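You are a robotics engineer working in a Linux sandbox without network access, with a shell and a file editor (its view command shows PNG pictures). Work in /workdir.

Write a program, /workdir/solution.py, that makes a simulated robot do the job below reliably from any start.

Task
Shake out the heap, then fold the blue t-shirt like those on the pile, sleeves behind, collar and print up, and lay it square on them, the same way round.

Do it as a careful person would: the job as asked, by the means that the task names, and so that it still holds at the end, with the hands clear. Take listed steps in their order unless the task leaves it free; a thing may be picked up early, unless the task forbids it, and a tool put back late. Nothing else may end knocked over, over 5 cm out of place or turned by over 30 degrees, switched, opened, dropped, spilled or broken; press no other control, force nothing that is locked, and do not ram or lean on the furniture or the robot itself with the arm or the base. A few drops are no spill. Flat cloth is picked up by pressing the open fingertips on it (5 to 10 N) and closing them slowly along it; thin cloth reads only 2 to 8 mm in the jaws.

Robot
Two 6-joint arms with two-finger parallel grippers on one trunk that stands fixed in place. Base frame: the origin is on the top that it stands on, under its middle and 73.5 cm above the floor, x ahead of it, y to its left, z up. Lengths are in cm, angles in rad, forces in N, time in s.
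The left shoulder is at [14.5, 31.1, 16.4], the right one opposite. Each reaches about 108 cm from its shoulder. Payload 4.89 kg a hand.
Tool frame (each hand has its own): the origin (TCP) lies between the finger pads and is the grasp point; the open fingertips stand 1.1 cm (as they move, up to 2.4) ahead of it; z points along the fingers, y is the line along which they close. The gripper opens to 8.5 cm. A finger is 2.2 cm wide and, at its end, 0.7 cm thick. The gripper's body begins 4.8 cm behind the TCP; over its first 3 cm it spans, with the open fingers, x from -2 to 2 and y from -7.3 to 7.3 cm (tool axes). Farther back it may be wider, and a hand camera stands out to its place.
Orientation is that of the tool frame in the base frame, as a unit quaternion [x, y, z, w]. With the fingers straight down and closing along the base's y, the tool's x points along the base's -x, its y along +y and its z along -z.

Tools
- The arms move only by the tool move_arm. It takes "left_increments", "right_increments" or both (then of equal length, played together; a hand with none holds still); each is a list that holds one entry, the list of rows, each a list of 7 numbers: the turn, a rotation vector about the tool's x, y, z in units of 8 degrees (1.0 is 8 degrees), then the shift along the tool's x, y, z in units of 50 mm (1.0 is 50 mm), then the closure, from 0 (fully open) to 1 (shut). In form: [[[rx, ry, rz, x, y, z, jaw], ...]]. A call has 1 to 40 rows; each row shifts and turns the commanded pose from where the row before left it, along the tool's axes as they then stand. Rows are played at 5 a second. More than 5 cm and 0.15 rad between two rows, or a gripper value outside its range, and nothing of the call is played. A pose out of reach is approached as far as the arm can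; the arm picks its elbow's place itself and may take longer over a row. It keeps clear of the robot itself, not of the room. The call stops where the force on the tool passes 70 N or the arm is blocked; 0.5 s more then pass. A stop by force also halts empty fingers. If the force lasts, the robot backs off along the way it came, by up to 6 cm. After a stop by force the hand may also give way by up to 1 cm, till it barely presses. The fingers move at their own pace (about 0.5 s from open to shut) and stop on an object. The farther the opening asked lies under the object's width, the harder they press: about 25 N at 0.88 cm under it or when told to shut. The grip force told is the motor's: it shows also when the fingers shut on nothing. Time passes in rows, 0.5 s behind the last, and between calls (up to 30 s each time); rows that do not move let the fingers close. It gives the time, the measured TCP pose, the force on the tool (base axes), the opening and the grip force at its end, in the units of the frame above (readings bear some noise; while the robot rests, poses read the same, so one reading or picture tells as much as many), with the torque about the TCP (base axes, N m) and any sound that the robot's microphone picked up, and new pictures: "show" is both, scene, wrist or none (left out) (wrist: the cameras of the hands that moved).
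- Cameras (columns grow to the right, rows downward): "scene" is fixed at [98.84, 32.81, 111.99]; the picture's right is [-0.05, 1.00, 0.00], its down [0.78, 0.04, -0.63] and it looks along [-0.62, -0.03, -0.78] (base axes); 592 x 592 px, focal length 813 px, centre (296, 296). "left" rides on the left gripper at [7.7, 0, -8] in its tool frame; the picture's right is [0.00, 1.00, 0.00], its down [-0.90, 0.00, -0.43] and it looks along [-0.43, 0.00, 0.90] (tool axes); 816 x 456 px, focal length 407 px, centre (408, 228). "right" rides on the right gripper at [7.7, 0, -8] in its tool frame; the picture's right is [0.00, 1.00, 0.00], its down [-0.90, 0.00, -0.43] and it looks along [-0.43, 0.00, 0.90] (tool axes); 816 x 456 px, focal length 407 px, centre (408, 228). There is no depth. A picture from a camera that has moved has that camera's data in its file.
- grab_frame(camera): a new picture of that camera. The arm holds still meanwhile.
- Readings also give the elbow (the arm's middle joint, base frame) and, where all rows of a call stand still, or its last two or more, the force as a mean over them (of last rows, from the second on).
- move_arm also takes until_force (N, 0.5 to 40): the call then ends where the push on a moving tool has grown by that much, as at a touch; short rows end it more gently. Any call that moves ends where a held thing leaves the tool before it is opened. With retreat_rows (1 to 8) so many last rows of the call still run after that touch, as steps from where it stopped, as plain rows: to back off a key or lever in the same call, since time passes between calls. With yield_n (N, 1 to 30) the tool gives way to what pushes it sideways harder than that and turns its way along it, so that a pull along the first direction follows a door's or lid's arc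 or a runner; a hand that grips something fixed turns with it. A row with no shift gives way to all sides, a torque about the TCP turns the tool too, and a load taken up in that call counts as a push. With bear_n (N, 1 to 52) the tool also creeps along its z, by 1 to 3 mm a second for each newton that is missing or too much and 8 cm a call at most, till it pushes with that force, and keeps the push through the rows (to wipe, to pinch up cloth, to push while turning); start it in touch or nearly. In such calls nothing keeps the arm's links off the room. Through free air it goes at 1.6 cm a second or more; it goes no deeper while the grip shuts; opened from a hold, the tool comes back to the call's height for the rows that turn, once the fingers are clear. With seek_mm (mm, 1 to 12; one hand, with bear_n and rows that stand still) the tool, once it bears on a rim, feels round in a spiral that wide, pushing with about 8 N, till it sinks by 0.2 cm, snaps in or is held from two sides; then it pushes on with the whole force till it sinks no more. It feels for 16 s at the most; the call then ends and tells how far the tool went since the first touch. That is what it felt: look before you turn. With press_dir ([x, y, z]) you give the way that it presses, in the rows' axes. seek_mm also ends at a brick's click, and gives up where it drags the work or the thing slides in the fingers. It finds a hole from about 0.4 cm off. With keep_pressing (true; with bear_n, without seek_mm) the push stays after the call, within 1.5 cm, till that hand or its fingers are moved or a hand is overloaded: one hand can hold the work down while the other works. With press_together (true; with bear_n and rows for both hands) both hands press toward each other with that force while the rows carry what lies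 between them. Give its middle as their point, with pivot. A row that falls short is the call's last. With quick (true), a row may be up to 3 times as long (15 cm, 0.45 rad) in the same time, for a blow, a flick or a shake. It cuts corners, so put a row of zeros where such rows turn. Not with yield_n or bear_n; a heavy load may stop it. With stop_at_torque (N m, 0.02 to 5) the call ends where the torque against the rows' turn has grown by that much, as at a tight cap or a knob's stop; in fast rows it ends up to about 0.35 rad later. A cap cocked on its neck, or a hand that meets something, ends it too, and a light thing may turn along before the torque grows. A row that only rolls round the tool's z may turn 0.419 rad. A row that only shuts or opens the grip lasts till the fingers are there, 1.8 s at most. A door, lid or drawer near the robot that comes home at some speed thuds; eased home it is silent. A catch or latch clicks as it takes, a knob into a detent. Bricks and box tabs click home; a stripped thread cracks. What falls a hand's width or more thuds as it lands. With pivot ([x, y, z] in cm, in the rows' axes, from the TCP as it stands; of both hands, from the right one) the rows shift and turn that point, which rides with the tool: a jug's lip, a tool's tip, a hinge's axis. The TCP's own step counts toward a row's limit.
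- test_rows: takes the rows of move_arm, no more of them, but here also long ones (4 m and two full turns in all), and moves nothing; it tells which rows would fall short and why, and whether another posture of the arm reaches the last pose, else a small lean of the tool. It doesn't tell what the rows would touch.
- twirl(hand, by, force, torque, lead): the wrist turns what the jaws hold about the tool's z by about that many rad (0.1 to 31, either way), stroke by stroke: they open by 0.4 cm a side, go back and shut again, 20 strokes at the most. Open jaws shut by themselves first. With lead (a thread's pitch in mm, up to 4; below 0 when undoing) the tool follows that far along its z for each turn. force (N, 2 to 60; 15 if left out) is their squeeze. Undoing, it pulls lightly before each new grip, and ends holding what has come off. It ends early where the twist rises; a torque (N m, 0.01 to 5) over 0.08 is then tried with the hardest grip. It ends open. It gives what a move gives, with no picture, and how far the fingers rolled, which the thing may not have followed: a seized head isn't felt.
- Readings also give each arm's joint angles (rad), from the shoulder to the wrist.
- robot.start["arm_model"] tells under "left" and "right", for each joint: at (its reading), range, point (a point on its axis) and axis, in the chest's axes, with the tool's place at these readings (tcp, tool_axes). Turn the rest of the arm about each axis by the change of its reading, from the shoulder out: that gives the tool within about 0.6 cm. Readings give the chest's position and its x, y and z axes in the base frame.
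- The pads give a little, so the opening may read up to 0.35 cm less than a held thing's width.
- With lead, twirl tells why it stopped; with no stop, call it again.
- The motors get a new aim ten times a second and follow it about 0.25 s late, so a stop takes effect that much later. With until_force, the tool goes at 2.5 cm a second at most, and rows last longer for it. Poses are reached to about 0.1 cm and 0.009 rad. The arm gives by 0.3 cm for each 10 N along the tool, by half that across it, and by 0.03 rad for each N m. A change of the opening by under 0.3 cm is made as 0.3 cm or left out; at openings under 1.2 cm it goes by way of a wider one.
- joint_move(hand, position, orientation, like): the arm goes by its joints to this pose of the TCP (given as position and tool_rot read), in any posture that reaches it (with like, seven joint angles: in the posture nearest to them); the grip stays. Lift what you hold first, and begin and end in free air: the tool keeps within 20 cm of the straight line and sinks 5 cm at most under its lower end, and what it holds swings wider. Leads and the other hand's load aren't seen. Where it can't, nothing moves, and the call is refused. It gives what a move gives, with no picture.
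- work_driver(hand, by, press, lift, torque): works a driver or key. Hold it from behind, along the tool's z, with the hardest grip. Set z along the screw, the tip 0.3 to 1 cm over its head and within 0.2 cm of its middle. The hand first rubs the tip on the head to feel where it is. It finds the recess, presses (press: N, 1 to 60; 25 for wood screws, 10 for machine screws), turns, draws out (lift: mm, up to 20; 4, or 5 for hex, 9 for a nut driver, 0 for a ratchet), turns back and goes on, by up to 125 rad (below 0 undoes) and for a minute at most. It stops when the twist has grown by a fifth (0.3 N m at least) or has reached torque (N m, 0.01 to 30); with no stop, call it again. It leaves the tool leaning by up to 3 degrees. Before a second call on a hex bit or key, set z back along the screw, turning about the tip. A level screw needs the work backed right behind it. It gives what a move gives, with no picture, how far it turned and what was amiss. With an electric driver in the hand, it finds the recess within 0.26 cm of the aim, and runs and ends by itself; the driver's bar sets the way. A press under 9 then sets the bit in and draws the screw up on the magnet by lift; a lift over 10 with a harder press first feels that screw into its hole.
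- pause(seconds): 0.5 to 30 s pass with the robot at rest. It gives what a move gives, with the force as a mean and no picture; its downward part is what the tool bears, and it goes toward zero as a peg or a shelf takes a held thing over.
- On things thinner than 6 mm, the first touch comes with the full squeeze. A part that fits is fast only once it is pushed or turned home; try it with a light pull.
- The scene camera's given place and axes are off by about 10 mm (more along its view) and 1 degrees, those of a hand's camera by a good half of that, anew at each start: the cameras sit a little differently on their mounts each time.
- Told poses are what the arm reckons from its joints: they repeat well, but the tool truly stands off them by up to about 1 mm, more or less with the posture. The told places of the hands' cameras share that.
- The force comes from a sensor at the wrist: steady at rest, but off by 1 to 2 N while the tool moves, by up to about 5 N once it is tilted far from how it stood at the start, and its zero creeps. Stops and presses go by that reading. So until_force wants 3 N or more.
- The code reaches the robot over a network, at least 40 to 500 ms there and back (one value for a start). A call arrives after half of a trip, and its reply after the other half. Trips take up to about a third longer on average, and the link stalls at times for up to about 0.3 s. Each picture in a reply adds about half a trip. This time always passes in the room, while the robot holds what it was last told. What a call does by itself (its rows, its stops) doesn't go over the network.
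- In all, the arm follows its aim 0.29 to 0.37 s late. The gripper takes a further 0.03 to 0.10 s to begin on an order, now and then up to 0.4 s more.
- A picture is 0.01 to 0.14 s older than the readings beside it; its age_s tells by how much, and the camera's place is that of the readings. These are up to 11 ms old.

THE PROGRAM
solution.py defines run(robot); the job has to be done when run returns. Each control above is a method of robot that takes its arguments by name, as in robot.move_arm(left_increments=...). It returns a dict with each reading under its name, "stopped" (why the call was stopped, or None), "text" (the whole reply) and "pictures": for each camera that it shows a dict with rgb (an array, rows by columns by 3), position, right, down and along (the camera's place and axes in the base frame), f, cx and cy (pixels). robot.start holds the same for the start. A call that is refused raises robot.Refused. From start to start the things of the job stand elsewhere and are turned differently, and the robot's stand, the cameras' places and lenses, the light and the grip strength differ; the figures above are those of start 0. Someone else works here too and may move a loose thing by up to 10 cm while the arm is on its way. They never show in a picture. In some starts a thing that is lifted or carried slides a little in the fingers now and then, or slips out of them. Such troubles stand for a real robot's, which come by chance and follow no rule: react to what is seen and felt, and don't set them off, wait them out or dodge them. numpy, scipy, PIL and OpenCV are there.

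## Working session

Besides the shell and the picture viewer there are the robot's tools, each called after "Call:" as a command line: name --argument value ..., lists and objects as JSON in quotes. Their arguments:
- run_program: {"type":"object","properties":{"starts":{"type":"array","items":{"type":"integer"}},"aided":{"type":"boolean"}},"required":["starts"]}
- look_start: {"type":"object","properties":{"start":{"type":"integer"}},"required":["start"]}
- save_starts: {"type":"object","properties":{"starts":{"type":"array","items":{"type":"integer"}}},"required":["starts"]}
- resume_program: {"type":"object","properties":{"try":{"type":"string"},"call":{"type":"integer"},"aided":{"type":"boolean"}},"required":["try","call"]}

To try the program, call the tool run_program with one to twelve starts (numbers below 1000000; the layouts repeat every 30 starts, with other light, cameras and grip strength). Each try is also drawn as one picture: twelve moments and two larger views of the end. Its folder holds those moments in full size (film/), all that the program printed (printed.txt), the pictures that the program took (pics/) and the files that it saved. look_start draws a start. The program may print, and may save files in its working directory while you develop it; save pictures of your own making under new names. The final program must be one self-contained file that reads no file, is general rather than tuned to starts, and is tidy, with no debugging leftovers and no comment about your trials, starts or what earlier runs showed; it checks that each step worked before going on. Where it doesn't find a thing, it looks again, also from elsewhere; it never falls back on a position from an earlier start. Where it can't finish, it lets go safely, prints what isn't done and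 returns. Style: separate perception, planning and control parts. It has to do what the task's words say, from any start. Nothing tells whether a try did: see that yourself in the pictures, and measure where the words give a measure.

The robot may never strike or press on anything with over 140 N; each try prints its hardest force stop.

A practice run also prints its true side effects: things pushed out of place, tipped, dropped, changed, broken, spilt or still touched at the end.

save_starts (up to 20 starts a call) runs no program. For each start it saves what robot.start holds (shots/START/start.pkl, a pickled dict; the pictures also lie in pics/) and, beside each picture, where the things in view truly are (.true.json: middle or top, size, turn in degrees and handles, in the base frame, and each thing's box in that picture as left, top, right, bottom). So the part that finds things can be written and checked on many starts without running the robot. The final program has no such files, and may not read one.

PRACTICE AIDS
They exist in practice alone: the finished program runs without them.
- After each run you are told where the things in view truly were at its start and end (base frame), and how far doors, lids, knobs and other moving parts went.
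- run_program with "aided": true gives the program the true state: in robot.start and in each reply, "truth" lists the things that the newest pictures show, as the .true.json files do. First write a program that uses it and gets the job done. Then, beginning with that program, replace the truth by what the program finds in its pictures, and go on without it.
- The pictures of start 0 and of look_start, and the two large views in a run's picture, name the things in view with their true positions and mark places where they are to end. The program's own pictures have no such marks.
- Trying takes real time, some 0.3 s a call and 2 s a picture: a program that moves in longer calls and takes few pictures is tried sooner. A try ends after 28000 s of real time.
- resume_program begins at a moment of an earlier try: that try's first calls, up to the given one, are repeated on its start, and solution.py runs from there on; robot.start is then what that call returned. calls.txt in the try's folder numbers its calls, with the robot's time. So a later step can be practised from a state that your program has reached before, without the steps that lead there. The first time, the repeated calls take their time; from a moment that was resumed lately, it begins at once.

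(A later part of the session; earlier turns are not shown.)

Call:
run_program --starts '[191,199,200,201,202,203,204,205,206,207,208,209]'

```text
start 191: the program ran to its end; ended at 259 s after 119 calls; force stops 0; side effects: none; picture: runs/027_start191/film.png
truly, at the start (base frame, cm): blue t-shirt middle [22.7, 24.9, 3.0], its own corners (two of the hem, then the upper outer ends) [[23.5, 17.8, 0.2], [22.9, 23.3, 0.1], [32.9, 28.5, 0.1], [15.2, 18.9, 0.1]], the middle of its top edge [25.4, 33.5, 0.4], 20% lying open; folded blue t-shirt middle [31.8, -21.8, 3.7], turned 95.0 degrees; folded blue t-shirt middle [30.6, -22.5, 1.6], turned 92.0 degrees; small grey board middle [31.3, -22.3, 0.3], turned 94.0 degrees
truly, at the end (base frame, cm): blue t-shirt middle [32.9, -21.8, 6.1], its own corners (two of the hem, then the upper outer ends) [[25.7, -22.3, 4.9], [24.3, -17.5, 5.3], [31.2, -25.0, 6.9], [31.4, -18.9, 4.8]], the middle of its top edge [21.8, -22.8, 4.9], 28% lying open; folded blue t-shirt middle [31.8, -21.8, 3.7], turned 95.0 degrees; folded blue t-shirt middle [30.6, -22.5, 1.6], turned 92.0 degrees; small grey board middle [31.3, -22.3, 0.3], turned 94.0 degrees
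shirt shaken out
shirt turned
shirt laid flat
shirt halved
shirt stacked

start 199: the program ran to its end; ended at 247 s after 119 calls; force stops 0; side effects: none; picture: runs/027_start199/film.png
truly, at the start (base frame, cm): blue t-shirt middle [22.7, 24.9, 3.0], its own corners (two of the hem, then the upper outer ends) [[23.5, 17.8, 0.2], [22.9, 23.3, 0.1], [32.9, 28.5, 0.1], [15.2, 18.9, 0.1]], the middle of its top edge [25.4, 33.5, 0.4], 20% lying open; folded blue t-shirt middle [31.1, -24.2, 3.7], turned 112.0 degrees; folded blue t-shirt middle [30.3, -25.0, 1.6], turned 109.0 degrees; small grey board middle [30.8, -24.9, 0.3], turned 111.0 degrees
truly, at the end (base frame, cm): blue t-shirt middle [31.6, -24.4, 5.9], its own corners (two of the hem, then the upper outer ends) [[23.6, -27.3, 4.9], [21.0, -24.7, 5.0], [31.6, -28.5, 6.1], [29.2, -23.4, 4.9]], the middle of its top edge [21.2, -27.8, 5.0], 29% lying open; folded blue t-shirt middle [31.1, -24.2, 3.7], turned 113.0 degrees; folded blue t-shirt middle [30.3, -25.0, 1.6], turned 110.0 degrees; small grey board middle [30.8, -24.9, 0.3], turned 111.0 degrees
shirt shaken out
shirt turned
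shirt laid flat
shirt halved
shirt stacked

start 200: the program ran to its end; ended at 664 s after 281 calls; force stops 0; side effects: none; picture: runs/027_start200/film.png
truly, at the start (base frame, cm): blue t-shirt middle [30.3, 3.1, 3.0], its own corners (two of the hem, then the upper outer ends) [[29.5, 10.2, 0.2], [30.1, 4.7, 0.1], [20.1, -0.5, 0.1], [37.8, 9.1, 0.1]], the middle of its top edge [27.6, -5.5, 0.4], 20% lying open; folded blue t-shirt middle [34.5, -46.8, 3.7], turned 76.0 degrees; folded blue t-shirt middle [33.6, -46.8, 1.6], turned 73.0 degrees
truly, at the end (base frame, cm): blue t-shirt middle [35.9, -46.7, 5.8], its own corners (two of the hem, then the upper outer ends) [[27.6, -44.0, 4.9], [30.3, -39.1, 5.6], [31.7, -48.4, 5.7], [36.3, -44.8, 4.9]], the middle of its top edge [25.1, -44.3, 5.3], 30% lying open; folded blue t-shirt middle [34.5, -46.7, 3.7], turned 76.0 degrees; folded blue t-shirt middle [33.6, -46.7, 1.6], turned 73.0 degrees; small grey board middle [33.9, -47.1, 0.3], turned 74.0 degrees
shirt shaken out
shirt turned
shirt laid flat
shirt halved
shirt stacked
it bulges: folding it again
shirt trailed out
shirt shaken out
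shirt shaken out
shirt shaken out
shirt shaken out
shirt turned
shirt laid flat
shirt halved
shirt stacked

start 201: the program ran to its end; ended at 342 s after 146 calls; force stops 0; side effects: none; picture: runs/027_start201/film.png
truly, at the start (base frame, cm): blue t-shirt middle [22.7, 24.9, 3.0], its own corners (two of the hem, then the upper outer ends) [[23.5, 17.8, 0.2], [22.9, 23.3, 0.1], [32.9, 28.5, 0.1], [15.2, 18.9, 0.1]], the middle of its top edge [25.4, 33.5, 0.4], 20% lying open; folded blue t-shirt middle [30.4, -23.7, 3.7], turned 80.0 degrees; folded blue t-shirt middle [29.4, -23.4, 1.6], turned 78.0 degrees; small grey board middle [29.8, -24.0, 0.3], turned 79.0 degrees
truly, at the end (base frame, cm): blue t-shirt middle [31.9, -23.5, 5.8], its own corners (two of the hem, then the upper outer ends) [[25.2, -23.1, 4.9], [21.5, -17.0, 4.9], [28.4, -24.7, 5.6], [30.8, -21.8, 4.9]], the middle of its top edge [21.0, -21.9, 4.9], 31% lying open; folded blue t-shirt middle [30.4, -23.7, 3.7], turned 80.0 degrees; folded blue t-shirt middle [29.4, -23.4, 1.6], turned 78.0 degrees; small grey board middle [29.8, -24.0, 0.3], turned 79.0 degrees
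shirt shaken out
shirt turned
shirt laid flat
shirt shaken out
shirt laid flat
shirt halved
shirt stacked

start 202: the program ran to its end; ended at 252 s after 109 calls; force stops 0; side effects: none; picture: runs/027_start202/film.png
truly, at the start (base frame, cm): blue t-shirt middle [22.7, 24.9, 3.0], its own corners (two of the hem, then the upper outer ends) [[23.5, 17.8, 0.2], [22.9, 23.3, 0.1], [32.9, 28.5, 0.1], [15.2, 18.9, 0.1]], the middle of its top edge [25.4, 33.5, 0.4], 20% lying open; folded blue t-shirt middle [33.4, -12.0, 3.7], turned 84.0 degrees; folded blue t-shirt middle [32.4, -11.6, 1.6], turned 81.0 degrees; small grey board middle [32.9, -12.4, 0.3], turned 82.0 degrees
truly, at the end (base frame, cm): blue t-shirt middle [33.9, -12.3, 5.9], its own corners (two of the hem, then the upper outer ends) [[25.5, -12.4, 4.9], [24.5, -8.7, 4.9], [31.2, -13.0, 5.7], [32.4, -9.4, 4.9]], the middle of its top edge [22.6, -10.6, 5.2], 29% lying open; folded blue t-shirt middle [33.4, -12.0, 3.7], turned 84.0 degrees; folded blue t-shirt middle [32.4, -11.6, 1.6], turned 81.0 degrees; small grey board middle [32.9, -12.4, 0.3], turned 82.0 degrees
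shirt shaken out
shirt turned
shirt laid flat
shirt halved
shirt stacked

start 203: the program ran to its end; ended at 192 s after 89 calls; force stops 0; side effects: none; picture: runs/027_start203/film.png
truly, at the start (base frame, cm): blue t-shirt middle [25.3, 23.1, 3.0], its own corners (two of the hem, then the upper outer ends) [[24.5, 30.2, 0.2], [25.1, 24.7, 0.1], [15.1, 19.5, 0.1], [32.8, 29.1, 0.1]], the middle of its top edge [22.6, 14.5, 0.4], 20% lying open; folded blue t-shirt middle [32.7, -23.5, 3.7], turned 62.0 degrees; folded blue t-shirt middle [31.8, -23.8, 1.6], turned 59.0 degrees
truly, at the end (base frame, cm): blue t-shirt middle [33.3, -24.2, 5.8], its own corners (two of the hem, then the upper outer ends) [[26.2, -21.6, 4.9], [25.9, -15.2, 4.9], [29.6, -25.5, 5.7], [33.3, -22.8, 4.9]], the middle of its top edge [23.5, -18.0, 5.0], 31% lying open; folded blue t-shirt middle [32.7, -23.5, 3.7], turned 62.0 degrees; folded blue t-shirt middle [31.8, -23.8, 1.6], turned 59.0 degrees; small grey board middle [32.0, -23.6, 0.3], turned 61.0 degrees
shirt shaken out
shirt turned
shirt laid flat
shirt halved
shirt stacked

start 204: the program ran to its end; ended at 256 s after 119 calls; force stops 0; side effects: none; picture: runs/027_start204/film.png
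truly, at the start (base frame, cm): blue t-shirt middle [22.7, 24.9, 3.0], its own corners (two of the hem, then the upper outer ends) [[23.5, 17.8, 0.2], [22.9, 23.3, 0.1], [32.9, 28.5, 0.1], [15.2, 18.9, 0.1]], the middle of its top edge [25.4, 33.5, 0.4], 20% lying open; folded blue t-shirt middle [28.2, -19.0, 3.7], turned 89.0 degrees; folded blue t-shirt middle [27.2, -19.2, 1.6], turned 86.0 degrees; small grey board middle [27.7, -19.5, 0.3], turned 88.0 degrees
truly, at the end (base frame, cm): blue t-shirt middle [28.9, -19.2, 6.0], its own corners (two of the hem, then the upper outer ends) [[20.5, -19.0, 4.9], [19.2, -15.4, 4.9], [26.6, -21.9, 6.1], [26.6, -17.2, 4.9]], the middle of its top edge [18.0, -18.3, 5.0], 27% lying open; folded blue t-shirt middle [28.2, -19.0, 3.7], turned 89.0 degrees; folded blue t-shirt middle [27.2, -19.2, 1.6], turned 86.0 degrees; small grey board middle [27.7, -19.5, 0.3], turned 88.0 degrees
shirt shaken out
shirt turned
shirt laid flat
shirt halved
shirt stacked

start 205: the program ran to its end; ended at 1278 s after 577 calls; force stops 0; side effects: none; picture: runs/027_start205/film.png
truly, at the start (base frame, cm): blue t-shirt middle [22.7, 24.9, 3.0], its own corners (two of the hem, then the upper outer ends) [[23.5, 17.8, 0.2], [22.9, 23.3, 0.1], [32.9, 28.5, 0.1], [15.2, 18.9, 0.1]], the middle of its top edge [25.4, 33.5, 0.4], 20% lying open; folded blue t-shirt middle [33.3, -12.9, 3.7], turned 105.0 degrees; folded blue t-shirt middle [32.4, -14.1, 1.6], turned 103.0 degrees; small grey board middle [32.9, -13.5, 0.3], turned 104.0 degrees
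truly, at the end (base frame, cm): blue t-shirt middle [33.9, -13.3, 5.8], its own corners (two of the hem, then the upper outer ends) [[26.3, -15.4, 4.9], [23.9, -11.9, 4.9], [31.8, -18.3, 5.7], [31.9, -10.9, 4.9]], the middle of its top edge [22.9, -15.3, 5.1], 30% lying open; folded blue t-shirt middle [33.3, -12.9, 3.7], turned 106.0 degrees; folded blue t-shirt middle [32.3, -14.1, 1.6], turned 103.0 degrees; small grey board middle [32.9, -13.5, 0.3], turned 104.0 degrees
shirt shaken out
shirt turned
shirt laid flat
shirt shaken out
shirt laid flat
shirt halved
shirt stacked
it sticks out: folding it again
shirt trailed out
shirt shaken out
shirt laid flat
shirt shaken out
shirt shaken out
shirt shaken out
shirt laid flat
shirt halved
shirt stacked
it bulges: folding it again
shirt trailed out
shirt shaken out
shirt shaken out
shirt shaken out
shirt trailed out
shirt trailed out
shirt shaken out
shirt shaken out
shirt shaken out
shirt laid flat
shirt shaken out
shirt turned
shirt laid flat
shirt halved
shirt stacked
Not done: the shirt is on the pile, but it sticks out.

start 206: the program ran to its end; ended at 269 s after 117 calls; force stops 0; side effects: none; picture: runs/027_start206/film.png
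truly, at the start (base frame, cm): blue t-shirt middle [25.3, 23.1, 3.0], its own corners (two of the hem, then the upper outer ends) [[24.5, 30.2, 0.2], [25.1, 24.7, 0.1], [15.1, 19.5, 0.1], [32.8, 29.1, 0.1]], the middle of its top edge [22.6, 14.5, 0.4], 20% lying open; folded blue t-shirt middle [29.3, -16.1, 3.7], turned 98.0 degrees; folded blue t-shirt middle [28.2, -17.1, 1.6], turned 95.0 degrees; small grey board middle [28.9, -16.6, 0.3], turned 97.0 degrees
truly, at the end (base frame, cm): blue t-shirt middle [30.3, -16.3, 5.8], its own corners (two of the hem, then the upper outer ends) [[23.2, -16.7, 4.9], [20.9, -14.1, 4.9], [28.0, -20.7, 5.7], [29.1, -13.7, 5.2]], the middle of its top edge [19.5, -17.2, 4.9], 29% lying open; folded blue t-shirt middle [29.3, -16.0, 3.7], turned 98.0 degrees; folded blue t-shirt middle [28.2, -17.1, 1.6], turned 95.0 degrees; small grey board middle [28.9, -16.6, 0.3], turned 97.0 degrees
shirt shaken out
shirt turned
shirt laid flat
shirt halved
shirt stacked

start 207: the program ran to its end; ended at 923 s after 410 calls; force stops 0; side effects: none; picture: runs/027_start207/film.png
truly, at the start (base frame, cm): blue t-shirt middle [27.7, 4.9, 3.0], its own corners (two of the hem, then the upper outer ends) [[28.5, -2.2, 0.2], [27.9, 3.3, 0.1], [37.9, 8.5, 0.1], [20.2, -1.1, 0.1]], the middle of its top edge [30.4, 13.5, 0.4], 20% lying open; folded blue t-shirt middle [35.0, -41.3, 3.7], turned 120.0 degrees
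truly, at the end (base frame, cm): blue t-shirt middle [31.9, 10.2, 2.4], its own corners (two of the hem, then the upper outer ends) [[51.8, 8.5, 1.8], [35.0, -3.2, 0.7], [33.5, 4.3, 0.1], [20.7, 14.3, 3.8]], the middle of its top edge [22.2, 5.6, 0.4], 30% lying open
shirt shaken out
shirt laid flat
shirt halved
shirt stacked
it sticks out: folding it again
shirt trailed out
shirt shaken out
setback: no clear path
shirt shaken out
shirt shaken out
shirt shaken out
setback: the left hand fell short (None)
setback: a pinch came up empty
setback: a pinch came up empty
setback: a pinch came up empty
setback: a pinch came up empty
setback: a pinch came up empty
shirt shaken out
shirt laid flat
shirt halved
shirt stacked
it is not of the pile's size: folding it again
shirt trailed out
shirt shaken out
setback: no clear path
setback: a pinch came up empty
Not done: a pinch came up empty.

start 208: the program ran to its end; ended at 238 s after 109 calls; force stops 0; side effects: none; picture: runs/027_start208/film.png
truly, at the start (base frame, cm): blue t-shirt middle [25.3, 23.1, 3.0], its own corners (two of the hem, then the upper outer ends) [[24.5, 30.2, 0.2], [25.1, 24.7, 0.1], [15.1, 19.5, 0.1], [32.8, 29.1, 0.1]], the middle of its top edge [22.6, 14.5, 0.4], 20% lying open; folded blue t-shirt middle [33.5, -7.7, 3.7], turned 74.0 degrees; folded blue t-shirt middle [32.5, -7.8, 1.6], turned 72.0 degrees; small grey board middle [32.8, -8.0, 0.3], turned 73.0 degrees
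truly, at the end (base frame, cm): blue t-shirt middle [33.5, -8.6, 6.0], its own corners (two of the hem, then the upper outer ends) [[26.1, -6.3, 4.9], [26.5, -1.8, 4.9], [30.5, -11.6, 6.2], [33.0, -6.0, 4.9]], the middle of its top edge [22.9, -4.8, 5.0], 29% lying open; folded blue t-shirt middle [33.4, -7.7, 3.7], turned 74.0 degrees; folded blue t-shirt middle [32.5, -7.8, 1.6], turned 72.0 degrees; small grey board middle [32.8, -8.0, 0.3], turned 73.0 degrees
shirt shaken out
shirt turned
shirt laid flat
shirt halved
shirt stacked

start 209: the program ran to its end; ended at 718 s after 314 calls; force stops 0; side effects: none; picture: runs/027_start209/film.png
truly, at the start (base frame, cm): blue t-shirt middle [25.3, 23.1, 3.0], its own corners (two of the hem, then the upper outer ends) [[24.5, 30.2, 0.2], [25.1, 24.7, 0.1], [15.1, 19.5, 0.1], [32.8, 29.1, 0.1]], the middle of its top edge [22.6, 14.5, 0.4], 20% lying open; folded blue t-shirt middle [32.0, -23.2, 3.7], turned 78.0 degrees
truly, at the end (base frame, cm): blue t-shirt middle [32.5, -23.2, 5.9], its own corners (two of the hem, then the upper outer ends) [[24.3, -21.5, 4.9], [23.2, -16.8, 4.9], [29.7, -24.9, 6.4], [31.3, -21.0, 4.9]], the middle of its top edge [21.7, -20.8, 5.1], 29% lying open; folded blue t-shirt middle [32.0, -23.2, 3.7], turned 78.0 degrees; folded blue t-shirt middle [31.0, -23.0, 1.6], turned 76.0 degrees; small grey board middle [31.4, -23.5, 0.3], turned 77.0 degrees
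shirt shaken out
shirt turned
shirt laid flat
shirt halved
shirt stacked
it is not of the pile's size: folding it again
shirt trailed out
shirt shaken out
shirt shaken out
setback: no clear path
shirt shaken out
shirt shaken out
shirt shaken out
shirt turned
shirt laid flat
shirt halved
shirt stacked
```

```bash
cd /workdir && cp -r dev /tmp/dev_027 && ls runs/027_start207 && head -30 runs/027_start207/calls.txt | cut -c1-220 && ls runs/027_start207/pics | grep png | tr '\n' ' '; cat runs/027_start207/pics/002_left.json
```

```text
calls.txt
film
film.png
pics
printed.txt
solution.py
1 1.8 s move_arm
2 1.9 s grab_frame
3 3.5 s move_arm
4 3.5 s grab_frame
5 5.6 s move_arm
6 5.7 s grab_frame
7 8.1 s move_arm
8 8.2 s grab_frame
9 9.8 s move_arm
10 9.9 s grab_frame
11 12.0 s move_arm
12 12.1 s grab_frame
13 14.4 s move_arm
14 14.5 s grab_frame
15 16.2 s move_arm
16 16.3 s grab_frame
17 17.9 s test_rows
18 21.1 s move_arm
19 22.3 s move_arm
20 25.5 s move_arm
21 27.0 s move_arm
22 29.9 s move_arm
23 35.6 s move_arm
24 36.6 s move_arm
25 38.3 s move_arm
26 43.1 s move_arm
27 44.9 s move_arm
28 48.0 s move_arm
29 48.0 s grab_frame
30 50.3 s move_arm
000_left.png 000_right.png 000_scene.png 002_left.png 004_left.png 007_left.png 009_left.png 011_left.png 014_left.png 016_left.png 018_left.png 035_left.png 038_left.png 048_scene.png 053_left.png 056_left.png 068_left.png 071_left.png 087_left.png 089_left.png 092_left.png 122_left.png 125_left.png 127_left.png 141_left.png 143_left.png 145_left.png 161_left.png 163_left.png 172_scene.png 181_left.png 183_left.png 198_left.png 200_left.png 214_left.png 216_left.png 231_left.png 233_left.png 242_scene.png 252_left.png 254_left.png 263_left.png 265_left.png 273_left.png 275_left.png 284_left.png 286_left.png 295_left.png 297_left.png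 306_left.png 308_left.png 322_left.png 324_left.png 332_scene.png 336_left.png 338_left.png 348_left.png 351_left.png 364_left.png 366_left.png 368_left.png 386_left.png 389_left.png 391_left.png 403_left.png 405_left.png 407_left.png 421_left.png 423_left.png 432_scene.png 440_left.png 442_left.png 450_left.png 452_left.png {"position": [42.9, 19.95, 62.0], "right": [0.0029, 1.0, 0.0035], "down": [0.9997, -0.0028, -0.0254], "along": [-0.0254, 0.0036, -0.9997], "f": 407.0, "cx": 408.0, "cy": 228.0, "age_s": 0.027}
```

```bash
cd /workdir; ls; ls dev; ls tries 2>/dev/null | tail -20; wc -l dev/p*.py
```

```text
dev
pics
runs
shots
solution.py
start0
base0.py
build.sh
cam.py
dbg.py
dry.py
e1.py
e2.py
e2b.py
e3.py
e4.py
edit.py
ehelp.py
fake.py
fin.py
fin2.py
last.py
leans.py
lib.py
lim.py
looks.py
mont.py
om.py
p0_head.py
p1_old.txt
p1_see.py
p2_arm.py
p3_plan.py
p4_ctl.py
p5_job.py
prof.py
rel.py
seq.py
seq2.py
x1.py
x2.py
x3.py
x4.py
x5.py
x6.py
x7.py
   57 dev/p0_head.py
  468 dev/p1_see.py
  347 dev/p2_arm.py
  205 dev/p3_plan.py
  127 dev/p4_ctl.py
  278 dev/p5_job.py
   14 dev/prof.py
 1496 total
```

```bash
cd /workdir; cat dev/p0*.py dev/p1_see.py
```

```text
"""Shake out a heaped t-shirt, fold it like those on the pile and lay it on them.

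Lengths are in cm and angles in rad, in the robot's base frame.
"""
from contextlib import suppress
from dataclasses import dataclass, replace
from functools import partial
from itertools import combinations, permutations, product

import cv2
import numpy as np
from scipy import ndimage
from scipy.optimize import least_squares
from scipy.spatial.transform import Rotation

HANDS = ("left", "right")
DEG = np.pi / 180
UP = np.array([0.0, 0.0, 1.0])


class Setback(Exception):
    """A step did not work; the job may still be done another way."""


class NoWay(Setback):
    """The arms cannot get there."""


def unit(v):
    v = np.asarray(v, float)
    return v / (np.linalg.norm(v, axis=-1, keepdims=True) + 1e-12)


def wrap(angle):
    return (angle + np.pi) % (2 * np.pi) - np.pi


def heading(v):
    return float(np.arctan2(v[1], v[0]))


def direction(angle):
    return np.array([np.cos(angle), np.sin(angle)])


def across(v):
    """The flat vector v turned a quarter to the left."""
    return np.array([-v[1], v[0]])


def at(xy, z):
    return np.array([xy[0], xy[1], z], float)


def other(hand):
    return "left" if hand == "right" else "right"


# ======================================================================================
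# Perception
# ======================================================================================

CAMERA_PLACE = np.array([7.7, 0.0, -8.0])                                           # in the tool frame
CAMERA_AXES = np.array([[0, 1, 0], [-0.9027, 0, -0.4302], [-0.4302, 0, 0.9027]]).T  # right, down, along
OPEN_FINGERTIPS = np.array([[1.4, -3.8, 1.1], [1.4, 3.8, 1.1]])                     # their corners, with a margin
MOUNT_SPREAD = np.array([0.6, 0.6, 0.6, 0.012, 0.012, 0.012])                       # of a camera's place and axes
HEM, SHIRT_LENGTH = 32.0, 45.0       # of the shirt when it lies flat
PRINT_RISE = 0.8                     # how much nearer to the collar end its print lies than the pile's
SMOOTH_HEIGHT = 3.3                  # how high it stands on the pile at most, when folded and smooth
BACK_LIMIT = -24.0                   # the arms stay in front of this
SCALE = 5                            # cells of a top view in a cm
CORNER = np.array([-4.0, -72.0])     # where its first cell lies
CELLS = np.stack(np.mgrid[:76 * SCALE, :156 * SCALE], -1) / SCALE + CORNER


@dataclass
class Room:
    """The table's front edge and the walls behind and left of the robot."""
    front: float
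    left: float
    back: float


class Picture:
    """A picture with its camera; mount is the error of the camera's told place and axes."""

    def __init__(self, data, mount=np.zeros(6)):
        self.data = data
        axes = np.column_stack([data["right"], data["down"], data["along"]])
        self.place = np.asarray(data["position"], float) + axes @ mount[:3]
        self.axes = axes @ Rotation.from_rotvec(mount[3:]).as_matrix()
        self.f, self.centre = data["f"], np.array([data["cx"], data["cy"]]) - 0.5
        fingertips = (OPEN_FINGERTIPS - CAMERA_PLACE) @ CAMERA_AXES - mount[:3]
        self.fingertips = self.f * fingertips[:, :2] / fingertips[:, 2:] + self.centre

    def pixels(self, points):
        local = (points - self.place) @ self.axes
        return self.f * local[..., :2] / np.maximum(local[..., 2:], 1e-3) + self.centre

    def on_level(self, pixels, z):
        """Where the rays through these pixels meet the level z."""
        flat = (np.asarray(pixels, float) - self.centre) / self.f
        rays = np.concatenate([flat, np.ones_like(flat[..., :1])], -1) @ self.axes.T
        return (self.place + rays * (z - self.place[2]) / rays[..., 2:])[..., :2]

    def redrawn(self, points):
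        """The picture's colours at a grid of points in space, and which of them it shows."""
        rgb = np.asarray(self.data["rgb"], np.float32)
        pixels = self.pixels(points).astype(np.float32)
        shown = (pixels > 1).all(-1) & (pixels < np.array(rgb.shape[1::-1]) - 2).all(-1)
        return cv2.remap(cv2.GaussianBlur(rgb, (0, 0), 0.6), pixels, None, cv2.INTER_LINEAR), shown


def blueness(rgb):
    """High on the shirts, low on wood and print, and much the same in light and shade."""
    return np.log((2 * rgb[..., 2] + 16) / (rgb[..., 0] + rgb[..., 1] + 16))


def disc(radius):
    size = 2 * int(round(radius * SCALE)) + 1
    return cv2.getStructuringElement(cv2.MORPH_ELLIPSE, (size, size))


def opened(mask, radius):
    return cv2.morphologyEx(mask.astype(np.uint8), cv2.MORPH_OPEN, disc(radius)) > 0


def grown(mask, radius):
    return cv2.dilate(mask.astype(np.uint8), disc(radius)) > 0


def pieces(mask, least):
    """The connected parts of a mask with at least that area, the largest first."""
    labels = ndimage.label(mask)[0]
    areas = np.bincount(labels.ravel())[1:] / SCALE ** 2
    return [labels == k + 1 for k in np.argsort(-areas) if areas[k] >= least]


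def sample(field, points):
    """A top view's values at these places."""
    cells = np.moveaxis((np.asarray(points, float) - CORNER) * SCALE, -1, 0)
    return ndimage.map_coordinates(field, cells.reshape(2, -1), order=1, mode="nearest").reshape(cells.shape[1:])


class TopView:
    """A hand's picture redrawn as a top view of the level z; blue is 0 on the table and 1 on cloth."""

    def __init__(self, picture, z):
        points = np.dstack([CELLS, np.full(CELLS.shape[:2], z)])
        self.picture, self.z = picture, z
        self.rgb, shown = picture.redrawn(points)
        columns, rows = np.moveaxis(picture.pixels(points), -1, 0)
        (left, tips), (right, _) = picture.fingertips
        self.shown = shown & ((rows < tips) | ((columns > left) & (columns < right)))
        for base, height in product(BASES.values(), np.linspace(0, SHOULDER_Z + 6, 4)):
            reach = 7.5 if height < SHOULDER_Z / 2 else 9 + SIDESTEP
            around = self.on_level(height) - base
            self.shown &= (np.linalg.norm(around, axis=-1) > reach) | (around[..., 0] > 9)
        blue = cv2.GaussianBlur(blueness(self.rgb), (0, 0), 0.8)
        values = blue[self.shown & (CELLS[..., 0] > 10) & (CELLS[..., 0] < 50)]
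        table, most = np.percentile(values, [20, 98])
        contrast = np.median(values[values > table + 0.8 * (most - table)]) - table
        self.blue = (blue - table) / max(contrast, 0.4)

    def on_level(self, z):
        """Where the ray to each cell passes the level z."""
        eye = self.picture.place
        return eye[:2] + (CELLS - eye[:2]) * (eye[2] - z) / (eye[2] - self.z)

    def cloth(self):
        """The cells that show cloth, with the print filled in."""
        sure = opened(self.shown & (self.blue > 0.8), 0.4)
        return ndimage.binary_fill_holes(sure | (grown(sure, 0.2) & (self.blue > 0.5)))

    def marks(self, mask):
        """The patches of print within a mask of cloth: the place, strength of colour and area of each."""
        inside = cv2.erode(mask.astype(np.uint8), disc(0.6)) > 0
        if not inside.any():
            return np.zeros((0, 4))
        lack = np.where(inside, np.median(self.blue[inside]) - self.blue, 0)
        marks = []
        for patch in pieces(lack > 0.2, 0.7):
            weights = lack[patch] - 0.2
            if patch.sum() < 12 * SCALE ** 2 and weights.max() > 0.1:
                marks.append([*np.average(CELLS[patch], 0, weights), lack[patch].max(), patch.sum() / SCALE ** 2])
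        return np.array(marks).reshape(-1, 4)


class Blob:
    """A piece of cloth as it shows from above."""

    def __init__(self, mask):
        self.mask, self.points = mask, CELLS[mask]
        self.centre = self.points.mean(0)
        inside, outside = (cv2.distanceTransform(m.astype(np.uint8), cv2.DIST_L2, 5) for m in (mask, ~mask))
        self.depth = (inside - outside - np.where(mask, 0.5, -0.5)) / SCALE       # how far inside the outline

    def nearest(self, point, margin):
        """The nearest place that lies that far inside."""
        points = CELLS[self.depth >= min(margin, self.depth.max())]
        return points[np.argmin(np.linalg.norm(points - point, axis=1))]

    def edge(self, start, way):
        """Where a line from start leaves the cloth."""
        line = start + np.arange(0, 70, 0.1)[:, None] * way
        return line[np.argmax(sample(self.depth, line) < 0)]


@dataclass
class Frame:
    """A place and heading on the table; its first axis runs down a shirt, from the collar on."""
    origin: np.ndarray
    angle: float

    @property
    def axes(self):
        return np.array([direction(self.angle), across(direction(self.angle))])

    def outer(self, local):
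        return self.origin + np.asarray(local, float) @ self.axes

    def inner(self, points):
        return (np.asarray(points, float) - self.origin) @ self.axes.T


@dataclass
class Match:
    """A known print as found among marks: its frame, the pairs (known, found) and their mean misfit."""
    frame: Frame
    pairs: np.ndarray
    misfit: float


def match_print(known, marks):
    """The best way to lay the known print on the marks, or None."""
    if len(marks) < 4:
        return None
    a, b = known[:, 0] + 1j * known[:, 1], marks[:, 0] + 1j * marks[:, 1]
    i, j, k, m = np.array([(*p, *q) for p in combinations(range(len(a)), 2) for q in permutations(range(len(b)), 2)]).T
    alike = np.abs(np.abs(a[j] - a[i]) - np.abs(b[m] - b[k])) < 1.2
    if not alike.any():
        return None
    i, j, k, m = i[alike], j[alike], k[alike], m[alike]
    turns = np.exp(1j * np.angle((b[m] - b[k]) / (a[j] - a[i])))
    laid = turns[:, None] * (a - (a[i] + a[j])[:, None] / 2) + (b[k] + b[m])[:, None] / 2
    gaps = np.abs(laid[..., None] - b)
    costs = np.minimum(gaps ** 2 / 2 + (3 * np.log(known[:, 2:3] / marks[:, 2])) ** 2, 1.5).min(-1).sum(-1)
    gaps = gaps[np.argmin(costs)]
    pairs = np.array([(n, row.argmin()) for n, row in enumerate(gaps) if row.min() < 1.4])
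    if len(pairs) < 4:
        return None
    a, b = a[pairs[:, 0]], b[pairs[:, 1]]
    turn = np.exp(1j * np.angle(((b - b.mean()) * (a - a.mean()).conj()).sum()))
    origin = b.mean() - turn * a.mean()
    return Match(Frame(np.array([origin.real, origin.imag]), float(np.angle(turn))), pairs,
                 float(np.abs(turn * a + origin - b).mean()))


@dataclass
class Pile:
    """The folded shirts: their middle and heading, half their length and width, their top, and their print."""
    frame: Frame
    half: np.ndarray
    top: float
    marks: np.ndarray

    def covers(self, points, margin):
        return (np.abs(self.frame.inner(points)) < self.half + margin).all(-1)


def printed_cloth(view):
    """The piece of cloth in view that shows the most print, and the print's marks."""
    found = [(mask, view.marks(mask)) for mask in pieces(view.cloth(), 100)]
    return max(found, key=lambda piece: len(piece[1]), default=(None, []))


def find_pile(view):
    """The pile as a box round a printed piece of cloth; the print lies off its middle, away from the collar."""
    mask, marks = printed_cloth(view)
    if len(marks) < 6:
        return None
    points = CELLS[opened(mask, 1.0)]
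    angle = heading(marks[:, :2].mean(0) - points.mean(0))
    frames = [Frame(points.mean(0), angle + turn) for turn in np.arange(-45, 45, 0.5) * DEG]
    frame = min(frames, key=lambda f: np.ptp(np.percentile(f.inner(points[::3]), [1, 99], axis=0), axis=0).prod())
    places = marks[:, 0] + 1j * marks[:, 1]
    steps = (places[:, None] - places)[np.triu_indices(len(places), 1)]
    steps = steps[np.abs(steps) < 1.3 * np.abs(steps).min()]
    askew = wrap(np.angle((steps ** 4).sum()) - 4 * frame.angle) / 4          # the print's rows run square to the shirt
    frame = Frame(frame.origin, frame.angle + (askew if abs(askew) < 5 * DEG else 0))
    low, high = np.percentile(frame.inner(points), [0.05, 99.95], axis=0)
    frame = Frame(frame.outer((low + high) / 2), frame.angle)
    return Pile(frame, (high - low) / 2, view.z, np.column_stack([frame.inner(marks[:, :2]), marks[:, 2:]]))


def calibrate(pictures, pile):
    """The mount error that makes views of the pile's print agree, the print's height and what misfit is left."""
    sightings = []
    for data in pictures:
        view = TopView(Picture(data), pile.top)
        marks = printed_cloth(view)[1]
        match = match_print(pile.marks, marks)
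        if match is not None and len(match.pairs) >= 6:
            found = np.array([at(mark, view.z) for mark in marks[match.pairs[:, 1]]])
            sightings.append((data, match.pairs[:, 0], view.picture.pixels(found)))
    if len(sightings) < 3:
        return None

    def errors(guess):
        mount, top, places = guess[:6], guess[6], guess[7:].reshape(-1, 2)
        misses = [(Picture(data, mount).on_level(pixels, top) - places[which]).ravel()
                  for data, which, pixels in sightings]
        return np.concatenate([*misses, 0.06 * mount / MOUNT_SPREAD])

    fit = least_squares(errors, np.concatenate([np.zeros(6), [pile.top], pile.frame.outer(pile.marks[:, :2]).ravel()]))
    return fit.x[:6], float(fit.x[6]), float(np.sqrt(np.mean(fit.fun[:-6] ** 2)))


def find_room(view):
    """The table's wood gives way to the floor's redder wood in front, and to the pale wall on the left."""
    xs, ys, band = CELLS[:, 0, 0], CELLS[0, :, 1], 2 * SCALE
    redness = np.log((view.rgb[..., 0] + 8) / (view.rgb[..., 1] + 8))
    wood = view.shown & (view.blue < 0.25)
    steps = np.zeros(len(xs))
    for row in np.flatnonzero((xs > 40) & (xs < xs[-band - 1])):
        columns = wood[row - band:row + band].all(0)
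        if columns.sum() > 10 * SCALE:
            steps[row] = np.median(redness[row:row + band, columns].mean(0) - redness[row - band:row, columns].mean(0))
    strip = (xs > 20) & (xs < 40)
    table = wood[strip].mean(0) > 0.3
    if np.abs(steps).max() < 0.03 or not table.any():
        return None
    return Room(float(xs[np.argmax(np.abs(steps))]), float(ys[table].max()), BACK_LIMIT)


class Shirt(Blob):
    """The shirt as it lies on the table; frame is where its print puts the pile's outline, if it shows in full."""

    def __init__(self, view, mask, pile, room):
        super().__init__(mask)
        self.view, self.marks = view, view.marks(mask)
        match = match_print(pile.marks, self.marks)
        whole = match is not None and len(match.pairs) >= len(pile.marks) - 1 and match.misfit < 0.45
        self.frame = match.frame if whole else None
        overhang = grown(mask & (CELLS[..., 0] > room.front - 0.4), 3.5)
        self.cut = grown(mask, 0.6) & ~view.shown & (CELLS[..., 0] < room.front)
        self.grippable = (self.depth >= 1.0) & (CELLS[..., 0] < room.front - 1.5) & ~overhang

    def tips(self):
        """The places for a pinch that stand out farthest, all the way round."""
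        points = CELLS[self.grippable]
        if not len(points):
            return points
        return points[np.unique(np.argmax(points @ direction(np.arange(0, 360, 10) * DEG), axis=0))]

    def reach(self, down, side, way):
        """How far the cloth goes in the print's frame, along one of its axes from the given place."""
        return float(self.frame.inner(self.edge(self.frame.outer([down, side]), way @ self.frame.axes)) @ np.abs(way))


def find_shirt(view, pile, room):
    """The largest piece of cloth beside the pile, or None."""
    mask = view.cloth() & (CELLS[..., 0] > 6) & (CELLS[..., 0] < room.front + 6) & (CELLS[..., 1] < room.left)
    for height in (0, pile.top / 2, pile.top):
        mask &= ~pile.covers(view.on_level(height), 1.2)
    found = pieces(opened(mask, 0.4), 60)
    return Shirt(view, found[0], pile, room) if found else None


def dark_lines(view, mask, fine, wide):
    """How much darker each cell is than the cloth around it; fine and wide are the two scales compared."""
    weight = mask.astype(np.float32)
    light = np.log(view.rgb[..., 2] + 8) * weight
    near, around = (cv2.GaussianBlur(light, (0, 0), s * SCALE) / (cv2.GaussianBlur(weight, (0, 0), s * SCALE) + 1e-4)
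                    for s in (fine, wide))
    return (around - near) * weight


def find_hem(shirt, room, by_shape=True, laid=None):
    """The ends of a straight edge as long as the hem, or None.

    The hem is known by the line of stitches along it, by ending where its corners were just laid or, with
    by_shape, as a square end far from the print. A corner that is folded away is told where it belongs.
    """
    lines = dark_lines(shirt.view, shirt.depth > 0.3, 0.14, 0.5)
    grain = 1.5 * np.median(np.abs(lines[shirt.depth > 1]))
    contour = max(cv2.findContours(shirt.mask.astype(np.uint8), cv2.RETR_EXTERNAL, cv2.CHAIN_APPROX_NONE)[0], key=len)
    corners = cv2.approxPolyDP(contour, 0.7 * SCALE, True)[:, 0, ::-1] / SCALE + CORNER
    best, best_score = None, 0.0
    for a, b in permutations(corners[corners[:, 0] < room.front - 0.8], 2):
        length, along = np.linalg.norm(b - a), unit(b - a)
        if not 0.6 * HEM < length < 1.1 * HEM:
            continue
        inward = across(along)
        grid = (a + np.arange(1.5, length - 1.5, 0.2)[:, None, None] * along
                + np.arange(-3.5, 3.5, 0.1)[:, None] * inward)
        covered = sample(shirt.depth, grid) > 0
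        if covered[:, 0].any() or not covered[:, -1].all():
            continue
        edge = ndimage.gaussian_filter1d(grid[np.arange(len(grid)), covered.argmax(1)], 5, axis=0, mode="nearest")
        band = sample(lines, edge[:, None] + np.arange(0.8, 2.8, 0.1)[:, None] * inward)
        stitched = np.mean(ndimage.uniform_filter1d(band, 10, 0).max(1) > 2.5 * grain)
        widths = np.array([[(shirt.edge((a + b) / 2 + depth * inward, way) - corner) @ way
                            for corner, way in ((a, -along), (b, along))] for depth in (4, 8, 12, 16)])
        trunk = abs(length + widths[2].sum() - HEM) < 3 and np.abs(widths[3] - widths[2]).max() < 1.5
        whole = length > 0.75 * HEM
        square = whole and np.abs(widths[:3]).max() < 3.2 and np.all((shirt.marks[:, :2] - a) @ inward > 15)
        known = whole and laid is not None and all(np.linalg.norm([a, b] - end, axis=1).min() < 5 for end in laid)
        if known or (stitched > 0.7 and (trunk or length > 0.82 * HEM)) or (square and by_shape):
            bulge = np.abs((edge - a) @ inward).mean()
            score = length * (2 + stitched + square + 2 * known) - 2 * np.abs(widths[:3]).sum() - 10 * bulge
            missing = np.where(trunk & (widths[2] > 3.2), widths[2], 0)
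            if score > best_score:
                best, best_score = (a - missing[0] * along, b + missing[1] * along), score
    return best


DOWN, SIDEWAYS = np.array([1.0, 0.0]), np.array([0.0, 1.0])       # in a shirt's frame


def creases(view, mask, frame, pile):
    """The area of creases and of loose edges on the chest, between the collar and the lower fold."""
    local = frame.inner(CELLS)
    plain = cv2.erode(mask.astype(np.uint8), disc(0.6)) > 0
    printed = (np.abs(local - pile.marks[:, :2].mean(0)) < np.ptp(pile.marks[:, :2], axis=0) / 2 + 2.5).all(-1)
    plain &= ~grown(printed & (view.blue < np.median(view.blue[plain]) - 0.13), 0.4)
    chest = (np.abs(local - [3.0, 0]) < pile.half - [4.2, 0.8]).all(-1)
    return sum(piece.sum() for piece in pieces(chest & (dark_lines(view, plain, 0.25, 1.0) > 0.08), 0.5)) / SCALE ** 2


def chest_is_smooth(shirt, pile):
    """Whether the print and the collar show, and neither sleeve has fallen across the chest."""
    if shirt.frame is None or creases(shirt.view, shirt.mask, shirt.frame, pile) > 4:
        return False
    tops = np.array([shirt.reach(0, share * pile.half[1], -DOWN) for share in (-1, -0.5, 0, 0.5, 1)]) + pile.half[0]
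    arms = [sign * shirt.reach(0, 0, sign * SIDEWAYS) for sign in (1, -1)]
    return bool(tops.min() > -2.0 and tops[1:4].max() < 2.7 and tops.max() < 4.2 and min(arms) > HEM / 2 - 2.5)


def lies_flat(shirt, pile):
    """Whether the shirt lies open and face up, with its sides where they belong."""
    if not chest_is_smooth(shirt, pile):
        return False
    sides = np.array([[sign * shirt.reach(pile.half[0] + down, 0, sign * SIDEWAYS) for sign in (1, -1)]
                      for down in (0.5, 3, 5.5)])
    return bool(np.abs(sides - HEM / 2).max() < 1.8)


def lies_halved(shirt, pile):
    """Whether the shirt lies face up with a straight fold where the pile's shirts have theirs."""
    if not chest_is_smooth(shirt, pile):
        return False
    fold = np.array([shirt.reach(0, share * pile.half[1], DOWN) for share in (-1.4, -1, 0, 1, 1.4)]) - pile.half[0]
    under = min(shirt.reach(0, sign * 1.6 * pile.half[1], -DOWN) for sign in (1, -1)) + pile.half[0]
    return bool(fold.min() > -1.2 and fold.max() < 2.6 and np.ptp(fold) < 2.2 and under > -1.5)


def weave(picture, points):
    """The fine pattern of the cloth as the picture shows it at a grid of points, evened out in strength."""
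    light = np.log(picture.redrawn(points)[0].sum(-1) + 20)
    pattern = cv2.GaussianBlur(light, (0, 0), 0.8) - cv2.GaussianBlur(light, (0, 0), 4)
    return pattern / np.sqrt(cv2.GaussianBlur(pattern ** 2, (0, 0), 4) + 1e-5)


class Relief:
    """How high the shirt stands over the pile: at each place, the level on which its pictures agree best."""

    def __init__(self, pictures, pile):
        places = np.stack(np.meshgrid(*(np.arange(-half, half, 0.1) for half in pile.half), indexing="ij"), -1)
        points, levels, agreement = pile.frame.outer(places), np.arange(-1.5, 7, 0.25), []
        for level in levels:
            grid = np.dstack([points, np.full(points.shape[:2], pile.top + level)])
            weaves = [weave(picture, grid) for picture in pictures]
            agreement.append(cv2.GaussianBlur(sum(a * b for a, b in combinations(weaves, 2)), (0, 0), 5))
        heights = ndimage.median_filter(levels[np.argmax(agreement, 0)][::2, ::2], 9)
        inside = (np.abs(places[::2, ::2]) < pile.half - 2.1).all(-1)
        self.places, self.heights = places[::2, ::2][inside], heights[inside]

    def bumps(self):
        """The tops of the parts that stand up, the highest first."""
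        left, bumps = self.heights > SMOOTH_HEIGHT, []
        while left.sum() > SCALE ** 2 and len(bumps) < 3:
            bumps.append(self.places[left][np.argmax(self.heights[left])])
            left &= (np.abs(self.places - bumps[-1]) > [8, 5]).any(-1)
        return bumps


def fault_on_pile(view, relief, pile):
    """What is wrong with the shirt that was laid on the pile, or None."""
    found = pieces(opened(view.cloth(), 0.4), 100)
    if not found:
        return "it does not show"
    mask = max(found, key=lambda piece: pile.covers(CELLS[piece], 0).sum())
    outline = CELLS[opened(mask, 0.8)]
    if not pile.covers(outline, 2.1).all():
        return "it sticks out"
    if np.abs(np.ptp(pile.frame.inner(outline), axis=0) - 2 * pile.half).max() > 3.4:
        return "it is not of the pile's size"
    if (relief.heights < 0.8).sum() > 3 * SCALE ** 2:
        return "it leaves part of the pile bare"
    if (relief.heights > SMOOTH_HEIGHT + 1).sum() > SCALE ** 2:
        return "it bulges"
    marks = view.marks(mask)
    match = match_print(pile.marks, marks)
    if match is None or len(match.pairs) < len(pile.marks):
        return "its print does not show in full"
    shift = pile.frame.inner(match.frame.origin) + [PRINT_RISE, 0]
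    if np.abs(shift).max() > 1.6 or abs(wrap(match.frame.angle - pile.frame.angle)) > 6 * DEG:
        return "it lies askew"
    sizes = marks[match.pairs[:, 1], 3] / pile.marks[match.pairs[:, 0], 3]
    if match.misfit > 0.35 or sizes.min() < 0.6 * np.median(sizes) or creases(view, mask, match.frame, pile) > 2.5:
        return "it is creased"
    return None


def shows_print(picture, left, right):
    """Whether the print of a shirt that hangs by its hem from these two points faces this camera."""
    sideways, down = np.meshgrid(np.arange(-11, 11, 0.25), np.arange(16, 41, 0.25))
    rgb, shown = picture.redrawn((left + right) / 2 + sideways[..., None] * unit(left - right) - down[..., None] * UP)
    if not shown.any():
        return False
    blue = cv2.GaussianBlur(blueness(rgb), (0, 0), 1)
    plain = shown & (blue > np.percentile(blue[shown], 75) - 0.15)
    spots = ndimage.binary_fill_holes(plain) & ~plain
    return len(pieces(spots & (blue < np.percentile(blue[shown], 75) - 0.25), 0.2)) >= 3
```

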